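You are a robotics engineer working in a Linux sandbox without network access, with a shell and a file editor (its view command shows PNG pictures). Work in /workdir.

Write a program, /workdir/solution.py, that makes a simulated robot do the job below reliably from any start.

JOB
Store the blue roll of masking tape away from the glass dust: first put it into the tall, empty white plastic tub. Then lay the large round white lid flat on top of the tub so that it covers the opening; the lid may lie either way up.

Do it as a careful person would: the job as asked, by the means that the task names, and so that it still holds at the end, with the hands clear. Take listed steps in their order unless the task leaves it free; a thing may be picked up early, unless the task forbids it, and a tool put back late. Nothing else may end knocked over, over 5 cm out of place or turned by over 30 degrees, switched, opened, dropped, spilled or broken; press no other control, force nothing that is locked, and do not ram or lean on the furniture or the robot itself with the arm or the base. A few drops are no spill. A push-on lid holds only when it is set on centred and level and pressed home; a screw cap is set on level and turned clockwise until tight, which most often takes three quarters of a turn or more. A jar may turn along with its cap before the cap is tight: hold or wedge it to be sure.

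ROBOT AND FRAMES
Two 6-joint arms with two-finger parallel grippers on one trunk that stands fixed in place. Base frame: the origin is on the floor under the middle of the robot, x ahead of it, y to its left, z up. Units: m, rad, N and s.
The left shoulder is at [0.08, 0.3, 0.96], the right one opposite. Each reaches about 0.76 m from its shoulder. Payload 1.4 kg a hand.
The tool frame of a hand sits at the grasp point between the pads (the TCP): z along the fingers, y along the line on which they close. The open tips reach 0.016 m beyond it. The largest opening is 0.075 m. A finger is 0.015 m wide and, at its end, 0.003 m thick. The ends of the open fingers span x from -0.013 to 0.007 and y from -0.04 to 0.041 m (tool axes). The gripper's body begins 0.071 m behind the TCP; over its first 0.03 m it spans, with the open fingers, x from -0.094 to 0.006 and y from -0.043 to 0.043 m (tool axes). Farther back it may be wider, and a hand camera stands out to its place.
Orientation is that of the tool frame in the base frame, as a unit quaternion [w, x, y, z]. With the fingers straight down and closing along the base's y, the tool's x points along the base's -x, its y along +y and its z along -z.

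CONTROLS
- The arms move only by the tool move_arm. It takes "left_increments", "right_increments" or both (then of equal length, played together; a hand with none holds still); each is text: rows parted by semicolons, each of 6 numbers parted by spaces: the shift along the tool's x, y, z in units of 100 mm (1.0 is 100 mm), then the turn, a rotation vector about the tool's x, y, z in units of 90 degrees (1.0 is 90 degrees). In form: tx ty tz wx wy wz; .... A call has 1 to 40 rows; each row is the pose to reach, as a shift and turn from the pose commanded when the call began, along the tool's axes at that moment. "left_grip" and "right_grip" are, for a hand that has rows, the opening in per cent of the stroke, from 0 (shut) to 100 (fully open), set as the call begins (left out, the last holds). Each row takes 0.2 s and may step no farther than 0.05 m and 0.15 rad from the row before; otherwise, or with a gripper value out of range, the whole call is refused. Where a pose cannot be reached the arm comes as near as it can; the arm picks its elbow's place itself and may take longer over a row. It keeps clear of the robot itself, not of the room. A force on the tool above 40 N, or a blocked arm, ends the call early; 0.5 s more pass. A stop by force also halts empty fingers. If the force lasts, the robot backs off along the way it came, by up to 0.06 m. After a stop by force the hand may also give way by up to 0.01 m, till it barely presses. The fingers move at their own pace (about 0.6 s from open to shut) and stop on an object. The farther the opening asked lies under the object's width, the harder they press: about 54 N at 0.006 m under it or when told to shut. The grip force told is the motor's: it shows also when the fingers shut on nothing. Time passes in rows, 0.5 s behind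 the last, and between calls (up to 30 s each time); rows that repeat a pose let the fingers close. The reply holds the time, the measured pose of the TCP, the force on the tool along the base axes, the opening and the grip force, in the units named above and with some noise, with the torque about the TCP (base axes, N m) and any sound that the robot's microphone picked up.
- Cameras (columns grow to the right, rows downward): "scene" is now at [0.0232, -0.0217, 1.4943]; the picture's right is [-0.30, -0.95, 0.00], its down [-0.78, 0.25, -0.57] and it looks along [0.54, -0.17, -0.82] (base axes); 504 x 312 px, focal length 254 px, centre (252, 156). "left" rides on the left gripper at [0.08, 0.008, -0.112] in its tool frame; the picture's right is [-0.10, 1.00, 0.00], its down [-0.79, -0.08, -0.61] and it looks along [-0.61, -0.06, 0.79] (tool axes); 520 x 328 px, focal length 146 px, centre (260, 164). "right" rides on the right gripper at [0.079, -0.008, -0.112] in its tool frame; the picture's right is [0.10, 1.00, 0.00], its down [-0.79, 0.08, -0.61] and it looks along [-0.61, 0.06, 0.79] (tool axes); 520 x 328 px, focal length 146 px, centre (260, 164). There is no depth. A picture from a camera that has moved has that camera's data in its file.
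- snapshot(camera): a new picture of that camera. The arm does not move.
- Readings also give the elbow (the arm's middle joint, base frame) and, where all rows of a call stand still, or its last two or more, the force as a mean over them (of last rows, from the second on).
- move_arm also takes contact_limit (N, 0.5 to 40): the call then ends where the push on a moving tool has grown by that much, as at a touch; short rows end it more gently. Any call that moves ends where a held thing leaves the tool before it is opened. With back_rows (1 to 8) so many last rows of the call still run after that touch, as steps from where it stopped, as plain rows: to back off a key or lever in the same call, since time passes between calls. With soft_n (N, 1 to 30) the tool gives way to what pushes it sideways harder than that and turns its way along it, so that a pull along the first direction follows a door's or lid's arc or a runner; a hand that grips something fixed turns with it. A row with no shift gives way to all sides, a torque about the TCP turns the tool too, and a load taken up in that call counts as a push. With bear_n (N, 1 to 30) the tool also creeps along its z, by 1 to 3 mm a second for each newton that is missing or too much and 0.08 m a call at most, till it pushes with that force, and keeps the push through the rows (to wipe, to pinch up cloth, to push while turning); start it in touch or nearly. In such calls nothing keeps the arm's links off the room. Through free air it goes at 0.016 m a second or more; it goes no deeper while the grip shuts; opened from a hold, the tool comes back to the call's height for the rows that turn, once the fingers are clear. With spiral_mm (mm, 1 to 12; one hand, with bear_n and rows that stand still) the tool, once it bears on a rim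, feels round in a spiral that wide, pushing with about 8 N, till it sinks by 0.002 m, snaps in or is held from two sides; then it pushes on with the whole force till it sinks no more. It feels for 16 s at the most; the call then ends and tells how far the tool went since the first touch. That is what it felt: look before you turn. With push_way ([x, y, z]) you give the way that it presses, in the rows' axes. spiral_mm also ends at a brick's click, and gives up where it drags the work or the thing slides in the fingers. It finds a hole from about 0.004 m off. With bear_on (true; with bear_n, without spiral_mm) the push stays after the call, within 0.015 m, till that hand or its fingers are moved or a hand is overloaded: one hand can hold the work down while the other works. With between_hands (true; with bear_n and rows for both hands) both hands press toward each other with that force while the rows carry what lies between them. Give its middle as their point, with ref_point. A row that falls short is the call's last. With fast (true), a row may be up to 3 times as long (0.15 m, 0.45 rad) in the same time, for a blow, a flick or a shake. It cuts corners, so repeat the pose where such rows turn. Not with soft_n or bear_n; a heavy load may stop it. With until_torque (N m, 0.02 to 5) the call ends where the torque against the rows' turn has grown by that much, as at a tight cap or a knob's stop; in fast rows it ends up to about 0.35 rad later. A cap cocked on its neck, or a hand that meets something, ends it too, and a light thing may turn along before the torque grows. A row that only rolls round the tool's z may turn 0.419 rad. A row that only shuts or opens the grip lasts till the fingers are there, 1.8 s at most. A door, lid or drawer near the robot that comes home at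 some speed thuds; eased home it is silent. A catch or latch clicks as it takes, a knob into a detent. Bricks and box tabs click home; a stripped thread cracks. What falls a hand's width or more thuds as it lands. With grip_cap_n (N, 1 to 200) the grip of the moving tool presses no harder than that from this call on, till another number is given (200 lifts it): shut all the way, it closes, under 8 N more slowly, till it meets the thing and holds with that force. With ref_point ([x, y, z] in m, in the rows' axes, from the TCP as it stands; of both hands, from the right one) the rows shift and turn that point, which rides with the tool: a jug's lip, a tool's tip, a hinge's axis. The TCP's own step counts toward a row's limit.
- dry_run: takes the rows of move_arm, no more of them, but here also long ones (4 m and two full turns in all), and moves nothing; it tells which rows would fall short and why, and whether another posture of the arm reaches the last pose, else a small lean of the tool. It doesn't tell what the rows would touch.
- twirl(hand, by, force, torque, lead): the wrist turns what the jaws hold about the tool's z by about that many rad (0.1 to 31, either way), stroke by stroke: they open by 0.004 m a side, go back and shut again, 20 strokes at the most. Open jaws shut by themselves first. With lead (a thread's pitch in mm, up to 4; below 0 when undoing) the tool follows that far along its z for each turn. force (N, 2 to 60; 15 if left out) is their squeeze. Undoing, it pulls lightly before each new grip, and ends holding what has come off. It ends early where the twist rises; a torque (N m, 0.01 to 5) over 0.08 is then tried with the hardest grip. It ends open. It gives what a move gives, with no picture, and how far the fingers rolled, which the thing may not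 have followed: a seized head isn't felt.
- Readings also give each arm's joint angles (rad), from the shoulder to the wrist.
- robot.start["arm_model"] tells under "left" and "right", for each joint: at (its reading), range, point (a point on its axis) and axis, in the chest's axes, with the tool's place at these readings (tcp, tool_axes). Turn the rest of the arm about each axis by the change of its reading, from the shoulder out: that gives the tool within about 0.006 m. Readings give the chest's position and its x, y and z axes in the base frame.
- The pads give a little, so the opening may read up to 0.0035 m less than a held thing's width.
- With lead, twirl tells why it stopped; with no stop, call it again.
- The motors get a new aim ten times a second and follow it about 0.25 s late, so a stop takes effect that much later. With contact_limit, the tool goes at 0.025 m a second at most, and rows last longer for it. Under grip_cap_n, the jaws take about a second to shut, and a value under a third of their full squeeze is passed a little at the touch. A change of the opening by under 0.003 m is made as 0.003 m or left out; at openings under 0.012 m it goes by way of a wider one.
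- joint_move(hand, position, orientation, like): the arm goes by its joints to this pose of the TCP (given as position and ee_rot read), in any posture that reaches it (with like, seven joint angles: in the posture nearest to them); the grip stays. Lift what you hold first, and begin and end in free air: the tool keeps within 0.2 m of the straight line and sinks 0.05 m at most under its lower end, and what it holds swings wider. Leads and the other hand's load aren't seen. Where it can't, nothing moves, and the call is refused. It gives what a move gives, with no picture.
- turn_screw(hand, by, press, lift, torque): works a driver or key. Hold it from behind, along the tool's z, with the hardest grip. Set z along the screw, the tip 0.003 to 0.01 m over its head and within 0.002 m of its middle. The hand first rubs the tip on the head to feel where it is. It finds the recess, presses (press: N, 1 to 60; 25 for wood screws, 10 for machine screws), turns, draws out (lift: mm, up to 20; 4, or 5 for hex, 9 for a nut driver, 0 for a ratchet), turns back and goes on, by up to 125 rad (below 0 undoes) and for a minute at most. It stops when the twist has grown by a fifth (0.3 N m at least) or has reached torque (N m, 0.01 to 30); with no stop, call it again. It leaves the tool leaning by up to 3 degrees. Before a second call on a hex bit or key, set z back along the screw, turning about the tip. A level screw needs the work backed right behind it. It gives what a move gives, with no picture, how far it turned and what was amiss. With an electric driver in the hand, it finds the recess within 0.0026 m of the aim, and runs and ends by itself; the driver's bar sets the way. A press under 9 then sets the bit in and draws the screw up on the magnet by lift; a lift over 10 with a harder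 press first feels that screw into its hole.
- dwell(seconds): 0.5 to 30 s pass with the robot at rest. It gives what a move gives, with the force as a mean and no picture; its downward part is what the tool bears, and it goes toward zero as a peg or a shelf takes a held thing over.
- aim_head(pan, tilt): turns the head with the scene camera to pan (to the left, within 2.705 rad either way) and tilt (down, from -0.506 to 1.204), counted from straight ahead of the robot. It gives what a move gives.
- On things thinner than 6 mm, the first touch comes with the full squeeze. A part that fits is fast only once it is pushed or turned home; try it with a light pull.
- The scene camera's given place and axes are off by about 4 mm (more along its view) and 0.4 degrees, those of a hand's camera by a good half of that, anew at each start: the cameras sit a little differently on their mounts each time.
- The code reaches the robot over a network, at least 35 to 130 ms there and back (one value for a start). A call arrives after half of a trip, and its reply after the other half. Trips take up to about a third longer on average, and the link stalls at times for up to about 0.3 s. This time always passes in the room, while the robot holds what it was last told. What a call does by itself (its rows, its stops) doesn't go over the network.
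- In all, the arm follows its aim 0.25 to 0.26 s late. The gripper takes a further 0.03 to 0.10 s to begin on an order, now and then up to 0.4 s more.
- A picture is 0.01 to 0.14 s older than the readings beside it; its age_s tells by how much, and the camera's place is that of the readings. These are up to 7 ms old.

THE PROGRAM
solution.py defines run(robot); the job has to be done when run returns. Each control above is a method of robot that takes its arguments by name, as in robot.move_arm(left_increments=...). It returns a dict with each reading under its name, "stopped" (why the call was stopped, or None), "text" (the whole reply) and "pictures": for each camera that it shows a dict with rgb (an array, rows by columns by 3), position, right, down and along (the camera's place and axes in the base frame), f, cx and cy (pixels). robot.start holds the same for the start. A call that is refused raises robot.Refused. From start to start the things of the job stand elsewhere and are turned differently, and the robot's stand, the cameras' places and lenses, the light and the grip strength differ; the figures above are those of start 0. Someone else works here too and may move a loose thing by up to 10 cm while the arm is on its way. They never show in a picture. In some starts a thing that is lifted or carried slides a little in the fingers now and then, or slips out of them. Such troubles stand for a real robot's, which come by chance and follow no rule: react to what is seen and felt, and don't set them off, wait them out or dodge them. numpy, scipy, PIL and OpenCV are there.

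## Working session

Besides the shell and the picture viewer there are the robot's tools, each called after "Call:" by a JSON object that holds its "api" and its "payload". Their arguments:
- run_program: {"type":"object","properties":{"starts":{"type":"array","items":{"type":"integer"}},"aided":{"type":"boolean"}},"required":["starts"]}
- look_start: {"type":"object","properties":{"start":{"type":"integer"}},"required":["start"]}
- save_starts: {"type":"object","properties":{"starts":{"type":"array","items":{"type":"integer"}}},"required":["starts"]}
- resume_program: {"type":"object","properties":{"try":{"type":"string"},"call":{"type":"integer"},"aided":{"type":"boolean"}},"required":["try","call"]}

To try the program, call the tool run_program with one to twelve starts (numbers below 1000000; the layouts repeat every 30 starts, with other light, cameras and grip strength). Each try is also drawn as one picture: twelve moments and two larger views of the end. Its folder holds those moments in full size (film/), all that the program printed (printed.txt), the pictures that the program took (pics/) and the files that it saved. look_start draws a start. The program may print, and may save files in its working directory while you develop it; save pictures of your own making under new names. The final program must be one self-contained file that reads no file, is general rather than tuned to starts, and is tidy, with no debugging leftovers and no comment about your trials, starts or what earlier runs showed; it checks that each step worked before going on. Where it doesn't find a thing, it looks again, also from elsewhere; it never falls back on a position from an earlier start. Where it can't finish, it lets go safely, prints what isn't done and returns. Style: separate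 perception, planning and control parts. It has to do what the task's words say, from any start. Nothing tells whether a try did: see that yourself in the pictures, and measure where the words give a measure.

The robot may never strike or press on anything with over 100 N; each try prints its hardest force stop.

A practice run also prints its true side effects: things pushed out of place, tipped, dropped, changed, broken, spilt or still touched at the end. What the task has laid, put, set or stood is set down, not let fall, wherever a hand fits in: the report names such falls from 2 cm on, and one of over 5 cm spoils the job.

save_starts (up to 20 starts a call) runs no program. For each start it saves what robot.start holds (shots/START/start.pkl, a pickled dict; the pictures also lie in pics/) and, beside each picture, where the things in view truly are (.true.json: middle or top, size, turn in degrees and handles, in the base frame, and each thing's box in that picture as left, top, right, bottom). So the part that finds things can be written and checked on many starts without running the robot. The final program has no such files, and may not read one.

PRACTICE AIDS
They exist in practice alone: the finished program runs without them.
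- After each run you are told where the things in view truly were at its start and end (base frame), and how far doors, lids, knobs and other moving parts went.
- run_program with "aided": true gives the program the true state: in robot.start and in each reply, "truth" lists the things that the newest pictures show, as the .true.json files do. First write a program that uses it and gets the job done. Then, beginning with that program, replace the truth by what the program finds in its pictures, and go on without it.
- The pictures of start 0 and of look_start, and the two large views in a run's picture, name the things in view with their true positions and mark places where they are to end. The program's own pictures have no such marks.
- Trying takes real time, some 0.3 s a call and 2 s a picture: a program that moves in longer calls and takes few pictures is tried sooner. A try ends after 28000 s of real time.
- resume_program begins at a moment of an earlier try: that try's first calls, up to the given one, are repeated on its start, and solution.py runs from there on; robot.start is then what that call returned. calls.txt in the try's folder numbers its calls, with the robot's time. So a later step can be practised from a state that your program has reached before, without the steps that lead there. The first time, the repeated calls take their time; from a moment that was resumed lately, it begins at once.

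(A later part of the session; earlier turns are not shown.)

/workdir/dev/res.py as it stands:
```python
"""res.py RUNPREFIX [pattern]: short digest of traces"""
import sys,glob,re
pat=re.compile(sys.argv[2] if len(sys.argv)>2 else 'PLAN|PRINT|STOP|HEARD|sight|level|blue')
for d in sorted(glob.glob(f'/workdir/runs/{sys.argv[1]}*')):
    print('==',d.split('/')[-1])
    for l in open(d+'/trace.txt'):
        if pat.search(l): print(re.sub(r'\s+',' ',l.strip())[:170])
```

Call:
{"api": "run_program", "payload": {"starts": [0,2,14], "aided": true}}

```text
start 0: the program ran to its end; ended at 429 s after 242 calls; force stops 0; side effects: none; picture: runs/009_start0/film.png
truly, at the start (base frame, m): masking tape middle [0.523, 0.12, 0.752], turned -109.0 degrees; kiln wash tub middle [0.501, -0.37, 0.865], turned 2.0 degrees; kiln wash tub lid middle [0.509, -0.092, 0.749], turned -83.0 degrees; marker pen middle [0.55, 0.32, 0.749], turned -90.0 degrees; coral base on its handle middle [0.724, 0.391, 0.767], turned -90.0 degrees; spark lighter middle [0.705, 0.058, 0.75], turned -90.0 degrees; lighter button middle [0.705, 0.087, 0.761], slid to -0.0 (shut 0.0, open 0.006); ultraviolet hand lamp middle [0.705, -0.177, 0.754], turned -90.0 degrees; glass mashing tweezers middle [0.75, 0.075, 0.748], turned -90.0 degrees; hood fan switch middle [0.665, 0.64, 0.777], turned to 0.0 degrees (shut 0.0, open 90.0)
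truly, at the end (base frame, m): kiln wash tub middle [0.502, -0.37, 0.865], turned 2.0 degrees; kiln wash tub lid middle [0.495, -0.372, 0.999], turned -95.0 degrees
truly, parts that move: lighter button slides from 0 (shut) to 6 (open) mm: -0 at the start, -0 to -0 on the way, -0 at the end; hood fan switch turns from 0 (shut) to 90 (open) degrees: 0 at the start, 0 to 0 on the way, 0 at the end; tweezer arm turns from 0 (shut) to 5 (open) degrees: -0 at the start, -0 to -0 on the way, -0 at the end; ultraviolet lamp slider slides from 0 (shut) to 8 (open) mm: -0 at the start, -0 to -0 on the way, -0 at the end
Setback: the lid doesn't lie on the middle of the tub.
Setback: the lid doesn't lie on the middle of the tub.
Setback: the lid doesn't lie on the middle of the tub.
Setback: the lid doesn't lie on the middle of the tub.
Setback: the lid doesn't lie on the middle of the tub.
Setback: the lid doesn't lie on the middle of the tub.
Not done: the tape is in the tub, but the lid does not cover it.

start 2: the program ran to its end; ended at 68 s after 38 calls; force stops 0; side effects: masking tape is still touched; picture: runs/009_start2/film.png
truly, at the start (base frame, m): masking tape middle [0.541, 0.301, 0.752], turned 167.0 degrees; kiln wash tub middle [0.569, -0.227, 0.865], turned -25.0 degrees; kiln wash tub lid middle [0.588, 0.068, 0.749], turned -93.0 degrees; marker pen middle [0.6, 0.47, 0.749], turned -90.0 degrees; lighter button middle [0.755, 0.237, 0.761], slid to -0.0 (shut 0.0, open 0.006); spark lighter middle [0.755, 0.208, 0.75], turned -90.0 degrees; glass mashing tweezers middle [0.8, 0.225, 0.748], turned -90.0 degrees; coral base on its handle middle [0.774, 0.541, 0.767], turned -90.0 degrees; tweezer arm middle [0.812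, 0.203, 0.748], turned to -0.0 degrees (shut 0.0, open 5.0)
truly, at the end (base frame, m): masking tape middle [0.192, 0.514, 1.053], turned -126.0 degrees; kiln wash tub middle [0.569, -0.227, 0.865], turned -25.0 degrees; kiln wash tub lid middle [0.588, 0.068, 0.749], turned -93.0 degrees
truly, parts that move: lighter button slides from 0 (shut) to 6 (open) mm: -0 at the start, -0 to -0 on the way, -0 at the end; tweezer arm turns from 0 (shut) to 5 (open) degrees: -0 at the start, -0 to -0 on the way, -0 at the end; ultraviolet lamp slider slides from 0 (shut) to 8 (open) mm: -0 at the start, -0 to -0 on the way, -0 at the end
Setback: the tape has moved.
Setback: the hands can't meet.
Setback: the hands can't meet.
Setback: the hands can't meet.
Setback: the hands can't meet.
Setback: the hands can't meet.
Not done: the tape is not in the tub, and the lid is not on it.

start 14: the program ran to its end; ended at 131 s after 63 calls; force stops 0; side effects: none; picture: runs/009_start14/film.png
truly, at the start (base frame, m): masking tape middle [0.559, 0.217, 0.752], turned -15.0 degrees; kiln wash tub middle [0.442, -0.307, 0.865], turned -92.0 degrees; kiln wash tub lid middle [0.478, -0.023, 0.749], turned 71.0 degrees; marker pen middle [0.5, 0.37, 0.749], turned -90.0 degrees; coral base on its handle middle [0.674, 0.441, 0.767], turned -90.0 degrees; spark lighter middle [0.655, 0.108, 0.75], turned -90.0 degrees; lighter button middle [0.655, 0.137, 0.761], slid to -0.0 (shut 0.0, open 0.006); ultraviolet hand lamp middle [0.655, -0.127, 0.754], turned -90.0 degrees; quench jar middle [0.725, -0.33, 0.79], turned -90.0 degrees; lid middle [0.735, -0.245, 0.81], turned -90.0 degrees; scrap glass tin middle [0.7, -0.435, 0.77], turned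 -90.0 degrees; coral frit jar middle [0.735, -0.245, 0.776], turned -90.0 degrees; glass mashing tweezers middle [0.7, 0.125, 0.748], turned -90.0 degrees; lid middle [0.75, -0.18, 0.81], turned -90.0 degrees; cobalt frit jar middle [0.75, -0.18, 0.776], turned -90.0 degrees; tungsten pick middle [0.745, 0.14, 0.747], turned -90.0 degrees
truly, at the end (base frame, m): masking tape middle [0.441, -0.328, 0.8], turned -105.0 degrees; kiln wash tub middle [0.442, -0.307, 0.865], turned -92.0 degrees; kiln wash tub lid middle [0.439, -0.309, 0.999], turned 58.0 degrees
truly, parts that move: lighter button slides from 0 (shut) to 6 (open) mm: -0 at the start, -0 to -0 on the way, -0 at the end; tweezer arm turns from 0 (shut) to 5 (open) degrees: -0 at the start, -0 to -0 on the way, -0 at the end; ultraviolet lamp slider slides from 0 (shut) to 8 (open) mm: -0 at the start, -0 to -0 on the way, -0 at the end
Done: the tape is in the tub and the lid covers it.
```

```bash
cd /workdir; awk '/PLAN lid/{c++} c==1||c==2' runs/009_start0/trace.txt | sed 's/  */ /g' | cut -c1-150; python3 dev/res.py 009_start0 'level lid 0.999'; python3 dev/res.py 009_start2 'PLAN|PRINT|sight|level|hold' | head -20
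```

```text
 93.2 PLAN lid right [ 6.4 -105. 11.1] slant 30 q [37.6 46.2 94.3 9.8 93.8 6.6] carrier right [-0.5 0. -0.9] cost 0.1 0.4
 95.6 grip right 37 w 0.0277 F [0.6, -0.6, 1.1]
104.0 move right to [454.8 -3. 871.9] err [-0.2 -1. -2.7] [-0.1 0.5 -0.3 0.4 0.2 0.6] w 0.0277 F [4.7, 3.9, -1.1]
104.0 pic 11 near lid score 0.91 agr 0.96 view 0.79 d [ 6.7 13.5 2.1] dlean 0.7
104.0 sight lid [512.9 -81.3 751.1] skew [-0.4 0.5 0. ] err [ 3.9 10.7 2.1]
106.3 move right to [460.4 9.7 808.9] err [ 2.8 -1.5 2.8] [-0.3 -0.3 -0.1 0. 0.3 0.2] w 0.0277 F [0.1, -0.4, 0.4]
106.3 pic 12 near lid score 0.88 agr 0.96 view 0.70 d [ 0.7 -1.3 -1. ] dlean 0.0
106.3 sight lid [513.5 -82.6 750.1] skew [-0.4 0.5 0. ] err [4.5 9.4 1.1]
108.3 move right to [461. 8.3 775. ] err [-1.3 -0.9 -2.2] [ 0.1 0.2 -0. 0.2 0.3 0.1] w 0.0277 F [-1.3, -1.4, 2.4]
109.5 move right to [461. 8.3 763. ] err [-0.4 -0.7 -1. ] [-0. 0.1 -0. 0.1 0.1 0. ] w 0.0277 F [-0.7, -0.7, 1.8]
110.7 grip right 0 w 0.002 F [0.7, 0.0, 3.0]
113.1 move right to [461.8 8.4 862.5] err [-1.9 -0.7 -4.4] [0.1 0.4 0.1 0.2 0. 0.1] w 0.002 F [-0.6, 0.5, -3.2]
113.1 pic 13 near lid score 0.68 agr 0.77 view 0.60 d [10. 12.4 -0.7] dlean 0.7
113.1 hold lid [ -6.1 -99.3 19.2] [-49. 0.5 -87.2] truth [515. -79. 844.]
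119.1 move right to [ 473. -421.3 1073.2] err [-1.6 -1.1 -2.7] [-0.4 -0.2 0.8 -0.2 -0.6 -0. ] w 0.002 F [0.2, 1.0, -2.3]
119.1 pic 14 near lid score 0.69 agr 0.79 view 0.59 d [-1.4 2.2 1.7] dlean 0.7
119.1 hold lid [ -6. -96.9 17.2] [-50. 0.1 -86.6] truth [ 492. -520. 1053.]
119.1 pic 14 near tub score 0.79 agr 0.88 view 0.65 d [ 2.6 -0. 4.3] dlean 1.4
119.1 sight tub [ 502.3 -366.3 993.7] skew [0.2 1.4 0. ] err [0.3 3.7 3.7]
122.7 move right to [ 471.7 -273.4 1054.8] err [-3.6 -0.2 -1.6] [-0.3 -0.5 0.9 0.1 -0.7 0.2] w 0.002 F [4.1, -1.4, 1.7]
122.7 pic 15 near lid score 0.68 agr 0.78 view 0.59 d [ 0.8 -2.2 -1.4] dlean 0.6
122.7 hold lid [ -5.7 -99.1 18.6] [-49.1 0.5 -87.1] truth [ 489. -374. 1038.]
124.2 move right to [ 471.1 -271.2 1028.7] err [-3.3 -0.1 -0.9] [ 0. -0.3 0.5 0.4 0.1 -0.1] w 0.002 F [5.1, -1.1, 1.8]
124.2 pic 16 near lid score 0.67 agr 0.77 view 0.57 d [-1.9 1.9 1.5] dlean 0.6
124.2 hold lid [ -5.1 -96.9 16.6] [-49.7 -0.3 -86.8] truth [ 489. -372. 1013.]
126.0 move right to [ 472.9 -273. 1014.3] err [-0.5 -0.2 0.7] [ 0. -0.3 0.3 -0.2 0.2 0. ] w 0.002 F [3.9, 1.0, 1.3]
127.2 grip right 21 w 0.016 F [4.3, 0.5, 0.9]
128.7 move right to [ 467.7 -271.4 1077.7] err [-1.1 1.6 1.3] [ 0.3 -0.9 1.1 -0.9 0.2 0.3] w 0.016 F [-4.7, -1.6, -3.8]
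133.2 move right to [ 150.4 -533. 1070. ] err [2.3 3.4 1.8] [ 0.8 -0.4 -0.1 0.4 0.3 0.7] w 0.016 F [1.1, -2.4, 1.9]
133.2 pic 17 level lid 0.999 [ 494. -370. 999.] err [-0. 3. -0.]
133.2 PRINT Setback: the lid doesn't lie on the middle of the tub.
134.8 move left to [ 150.4 533. 1070. ] err [-0.8 -1.3 0.2] [ 0.2 0.1 -0.2 0.5 0.4 0.3] w 0.0325 F [1.7, 1.1, 1.7]
135.8 move right to [ 150.4 -533. 1070. ] err [-1.4 1.3 -1.7] [-0.2 -0.3 0.6 -0.1 0.1 0.4] w 0.016 F [1.1, 0.1, -0.5]
135.8 pic 18 level tub 0.99 None 
135.8 pic 18 level lid 0.749 None 
138.0 pic 19 level tub 0.99 None 
138.0 pic 19 level lid 0.749 None 
140.6 pic 20 level tub 0.99 None 
140.6 pic 20 level lid 0.749 None 
145.3 move left to [ 298.6 226.1 1070. ] err [-3.6 0.4 0.8] [ 0.1 -1.4 1. -0.4 -0.3 -0.7] w 0.0325 F [-1.2, 0.5, -0.9]
149.4 move left to [ 150.4 533. 1070. ] err [-0.4 2. 1.2] [-0.1 0.6 -0.7 0.3 0.4 0.5] w 0.0325 F [0.9, -1.7, -1.4]
149.4 pic 21 level tub 0.99 None 
149.4 pic 21 level lid 0.749 None 
154.1 move right to [ 298.6 -226.1 1070. ] err [ 0.9 -0.7 1. ] [-0.3 0.6 -0.7 0.5 -0.2 -0.3] w 0.016 F [-0.5, -1.5, -1.5]
158.2 move right to [ 150.4 -533. 1070. ] err [-1.9 1.1 0.1] [-0.4 -0.5 0.4 -0.1 -0.1 -0.2] w 0.016 F [0.8, 1.3, -0.7]
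158.2 pic 22 level tub 0.99 None 
158.2 pic 22 level lid 0.749 None 
160.3 pic 23 level lid 0.999 [ 493.9 -369.9 999. ] err [-0.1 3.1 -0. ]
160.3 PLAN lid right [ 6.4 -105. 11.1] slant 30 q [ 4. 15.4 75.3 59.5 87. -5.2] carrier right [-0.5 0. -0.9] cost 0.3 0.6
162.4 grip right 37 w 0.028 F [0.4, 0.2, 0.1]
167.1 move right to [ 475.5 -266.5 1151.6] err [-0.5 3.4 0.4] [ 0.6 0.2 -0.5 0.4 0.3 0.2] w 0.028 F [-3.3, -0.8, -4.3]
167.1 pic 24 near lid score 0.73 agr 0.79 view 0.70 d [ 8.5 4.4 -26.4] dlean 1.3
167.1 sight lid [ 499. -365.1 1001.7] skew [0.2 1.3 0. ] err [5. 7.9 2.7]
169.8 move right to [ 480.8 -261.7 1059.6] err [-2.3 1. -1.7] [ 0.1 -0.3 0.7 -0.1 -0.2 0.2] w 0.028 F [7.5, 0.0, 5.4]
169.8 pic 25 near lid score 0.77 agr 0.84 view 0.70 d [ 3.3 -0.9 -0.9] dlean 0.3
169.8 sight lid [ 502.6 -366. 1000.9] skew [0.1 1. 0. ] err [8.6 7. 1.9]
171.7 move right to [ 484.3 -262.6 1025.8] err [-0.5 -0.2 -0.6] [-0. 0.1 -0. 0.2 -0.1 -0.3] w 0.028 F [3.6, 0.0, 3.0]
172.9 move right to [ 484.3 -262.6 1013.8] err [-0.9 0.9 -0.6] [ 0.1 -0.2 0.3 -0.1 0. 0. ] w 0.028 F [4.6, -0.7, 2.7]
174.1 grip right 0 w 0.002 F [2.8, 1.0, -0.5]
175.5 move right to [ 483.5 -262.5 1063.2] err [-1.7 -0.4 -1.6] [-0.1 -0.4 0.9 -0.4 -0. 0.2] w 0.002 F [-5.2, 0.1, -4.0]
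175.5 pic 26 near lid score 0.68 agr 0.80 view 0.53 d [ 1.3 7.5 -0.5] dlean 0.6
175.5 hold lid [ 4.5 -97.8 12.9] [-49.3 0.8 -87. ] truth [ 491. -363. 1048.]
177.9 move right to [ 467.6 -425.4 1073.2] err [ 0.8 3. -0. ] [ 0.4 0.2 -0.3 0.2 -0.1 0.1] w 0.002 F [0.7, -0.8, -0.8]
177.9 pic 27 near lid score 0.67 agr 0.78 view 0.55 d [ 0.3 -1. -0.8] dlean 0.2
177.9 hold lid [ 4.8 -98.9 13.6] [-49.2 1.2 -87. ] truth [ 477. -522. 1057.]
177.9 pic 27 near tub score 0.77 agr 0.87 view 0.62 d [3.2 0.9 2.8] dlean 1.4
177.9 sight tub [ 502.7 -365.6 992. ] skew [0. 1.4 0. ] err [0.7 4.4 2. ]
182.0 move right to [ 482.9 -268.8 1056.3] err [ 0.1 -0.1 -2.7] [-0.1 0.4 -0.1 0.3 -0.3 -0.2] w 0.002 F [-0.2, -0.1, 1.4]
182.0 pic 28 near lid score 0.68 agr 0.79 view 0.54 d [-0.8 0.4 0.7] dlean 0.2
182.0 hold lid [ 5. -98.3 12.6] [-49.4 0.8 -87. ] truth [ 492. -371. 1038.]
183.5 move right to [ 483.6 -269.2 1027.3] err [ 0.9 0.5 -1.5] [ 0.1 1. -1.1 1. 0.1 0.2] w 0.002 F [6.3, -0.7, 1.3]
183.5 pic 29 near lid score 0.68 agr 0.81 view 0.52 d [-1.8 0.3 1.7] dlean 0.6
183.5 hold lid [ 5.7 -97.7 10.3] [-49.8 -0.2 -86.7] truth [ 493. -371. 1011.]
185.2 move right to [ 485.3 -269.4 1012.5] err [-0. -0. 1.8] [-0. -0.5 0.5 -0.5 0. 0.2] w 0.002 F [4.1, -0.1, 2.9]
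186.4 grip right 21 w 0.016 F [3.3, -0.2, 1.2]
188.0 move right to [ 484.5 -268.7 1075.7] err [ 1.9 -1.4 4.2] [-0.2 -1.1 1.1 -1.7 0.1 0.2] w 0.016 F [1.5, -0.4, 0.9]
192.8 move right to [ 150.4 -533. 1070. ] err [-1.6 3.6 1.1] [ 0.2 -0.5 0.1 0.7 0.3 -0. ] w 0.016 F [1.4, -1.3, 3.5]
192.8 pic 30 level lid 0.999 [ 494. -368. 999.] err [ 0. 3. -0.]
192.8 PRINT Setback: the lid doesn't lie on the middle of the tub.
194.4 move left to [ 150.4 533. 1070. ] err [-0. 0.9 0.8] [-0.1 -0. -0.1 -0.1 0. -0. ] w 0.0325 F [0.9, 1.2, 1.4]
195.4 move right to [ 150.4 -533. 1070. ] err [-2.1 1.1 -2.7] [-0.2 0.5 0. 0.7 0.2 -0. ] w 0.016 F [-0.3, 2.5, -2.6]
195.4 pic 31 level tub 0.99 None 
195.4 pic 31 level lid 0.749 None 
197.7 pic 32 level tub 0.99 None 
197.7 pic 32 level lid 0.749 None 
200.2 pic 33 level tub 0.99 None 
200.2 pic 33 level lid 0.749 None 
205.1 move left to [ 298.6 226.1 1070. ] err [-6.2 0.7 -1.2] [ 0.1 -1.3 1.2 0.1 -0.4 -0.5] w 0.0325 F [0.1, 0.5, 1.5]
209.2 move left to [ 150.4 533. 1070. ] err [-1.1 1.9 -1.9] [-0.2 0.1 0.4 -0.6 0.3 0.3] w 0.0325 F [0.6, -2.8, -1.7]
209.2 pic 34 level tub 0.99 None 
209.2 pic 34 level lid 0.749 None 
213.9 move right to [ 298.6 -226.1 1070. ] err [-2.3 -2.2 -0.5] [-0.3 -0.6 0.6 0. 0. -0.1] w 0.016 F [-0.7, -1.5, -0.8]
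217.8 move right to [ 150.4 -533. 1070. ] err [ 0.7 -3.4 2. ] [-0.4 0.6 -0.8 -0.1 -0.4 -0.1] w 0.016 F [0.6, 0.6, -0.3]
217.8 pic 35 level tub 0.99 None 
217.8 pic 35 level lid 0.749 None 
219.9 pic 36 level lid 0.999 [ 494.1 -368.1 999. ] err [ 0.1 2.9 -0. ]
== 009_start0
133.2 pic 17 level lid 0.999 [ 494. -370. 999.] err [-0. 3. -0.]
160.3 pic 23 level lid 0.999 [ 493.9 -369.9 999. ] err [-0.1 3.1 -0. ]
192.8 pic 30 level lid 0.999 [ 494. -368. 999.] err [ 0. 3. -0.]
219.9 pic 36 level lid 0.999 [ 494.1 -368.1 999. ] err [ 0.1 2.9 -0. ]
252.3 pic 43 level lid 0.999 [ 494.5 -369.6 999. ] err [ 0.5 3.4 -0. ]
279.2 pic 49 level lid 0.999 [ 494.3 -369.4 999. ] err [ 0.3 3.6 -0. ]
311.5 pic 56 level lid 0.999 [ 495.1 -368.4 999. ] err [ 0.1 2.6 -0. ]
338.3 pic 62 level lid 0.999 [ 495.1 -368.4 999. ] err [ 0.1 2.6 -0. ]
370.1 pic 69 level lid 0.999 [ 495.2 -369.8 999. ] err [ 0.2 3.2 -0. ]
396.7 pic 75 level lid 0.999 [ 495.2 -370.1 999. ] err [ 0.2 2.9 -0. ]
428.9 pic 82 level lid 0.999 [ 495.6 -369.1 999. ] err [ 0.6 2.9 -0. ]
== 009_start2
16.8 pic 1 level tub 0.99 [ 568.7 -226. 990. ] err [-0.3 1. -0. ]
16.8 pic 1 level tape 0.7525 [541.1 301.5 752.5] err [0.1 0.5 0.5]
16.8 PLAN tape left [ 4.2 -47. 9. ] slant 25 q [-5.5 45.5 93.6 15.9 91.9 4.1] carrier right [ 0. -1. 0.] cost 0.0 5.4
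24.8 sight tape [534. 301.7 756. ] skew [1.7 3.5 0. ] err [-7. 0.7 4. ]
27.1 sight tape [588.9 264.8 751.1] skew [6.9 2.7 0. ] err [-19.1 19.8 -0.9]
27.1 PRINT Setback: the tape has moved.
33.9 pic 4 level tub 0.99 [ 568.7 -225.9 990. ] err [-0.3 1.1 -0. ]
33.9 pic 4 level tape 0.7525 [609.3 245.6 752.5] err [1.3 0.6 0.5]
33.9 PLAN tape left [ 4.2 -47. 9. ] slant 25 q [ 0.8 61.2 63. 30.8 90.3 0.7] carrier right [ 0. -1. 0.] cost 0.0 5.4
42.6 sight tape [600.7 246.4 756.7] skew [2.5 3.3 0. ] err [-7.3 1.4 4.7]
44.9 sight tape [604.1 247.7 756.8] skew [2.5 2.9 0. ] err [-3.9 2.7 4.8]
51.3 hold tape [ 4.1 -46.4 10.8] [-42.5 -0.3 -90.5] truth [604. 247. 844.]
51.3 PRINT Setback: the hands can't meet.
59.0 pic 8 level tub 0.99 [ 568.7 -225.9 990. ] err [-0.3 1.1 -0. ]
59.0 PRINT Setback: the hands can't meet.
61.9 pic 9 level tub 0.99 [ 568.7 -225.9 990. ] err [-0.3 1.1 -0. ]
61.9 PRINT Setback: the hands can't meet.
64.7 pic 10 level tub 0.99 [ 568.7 -225.9 990. ] err [-0.3 1.1 -0. ]
64.7 PRINT Setback: the hands can't meet.
```

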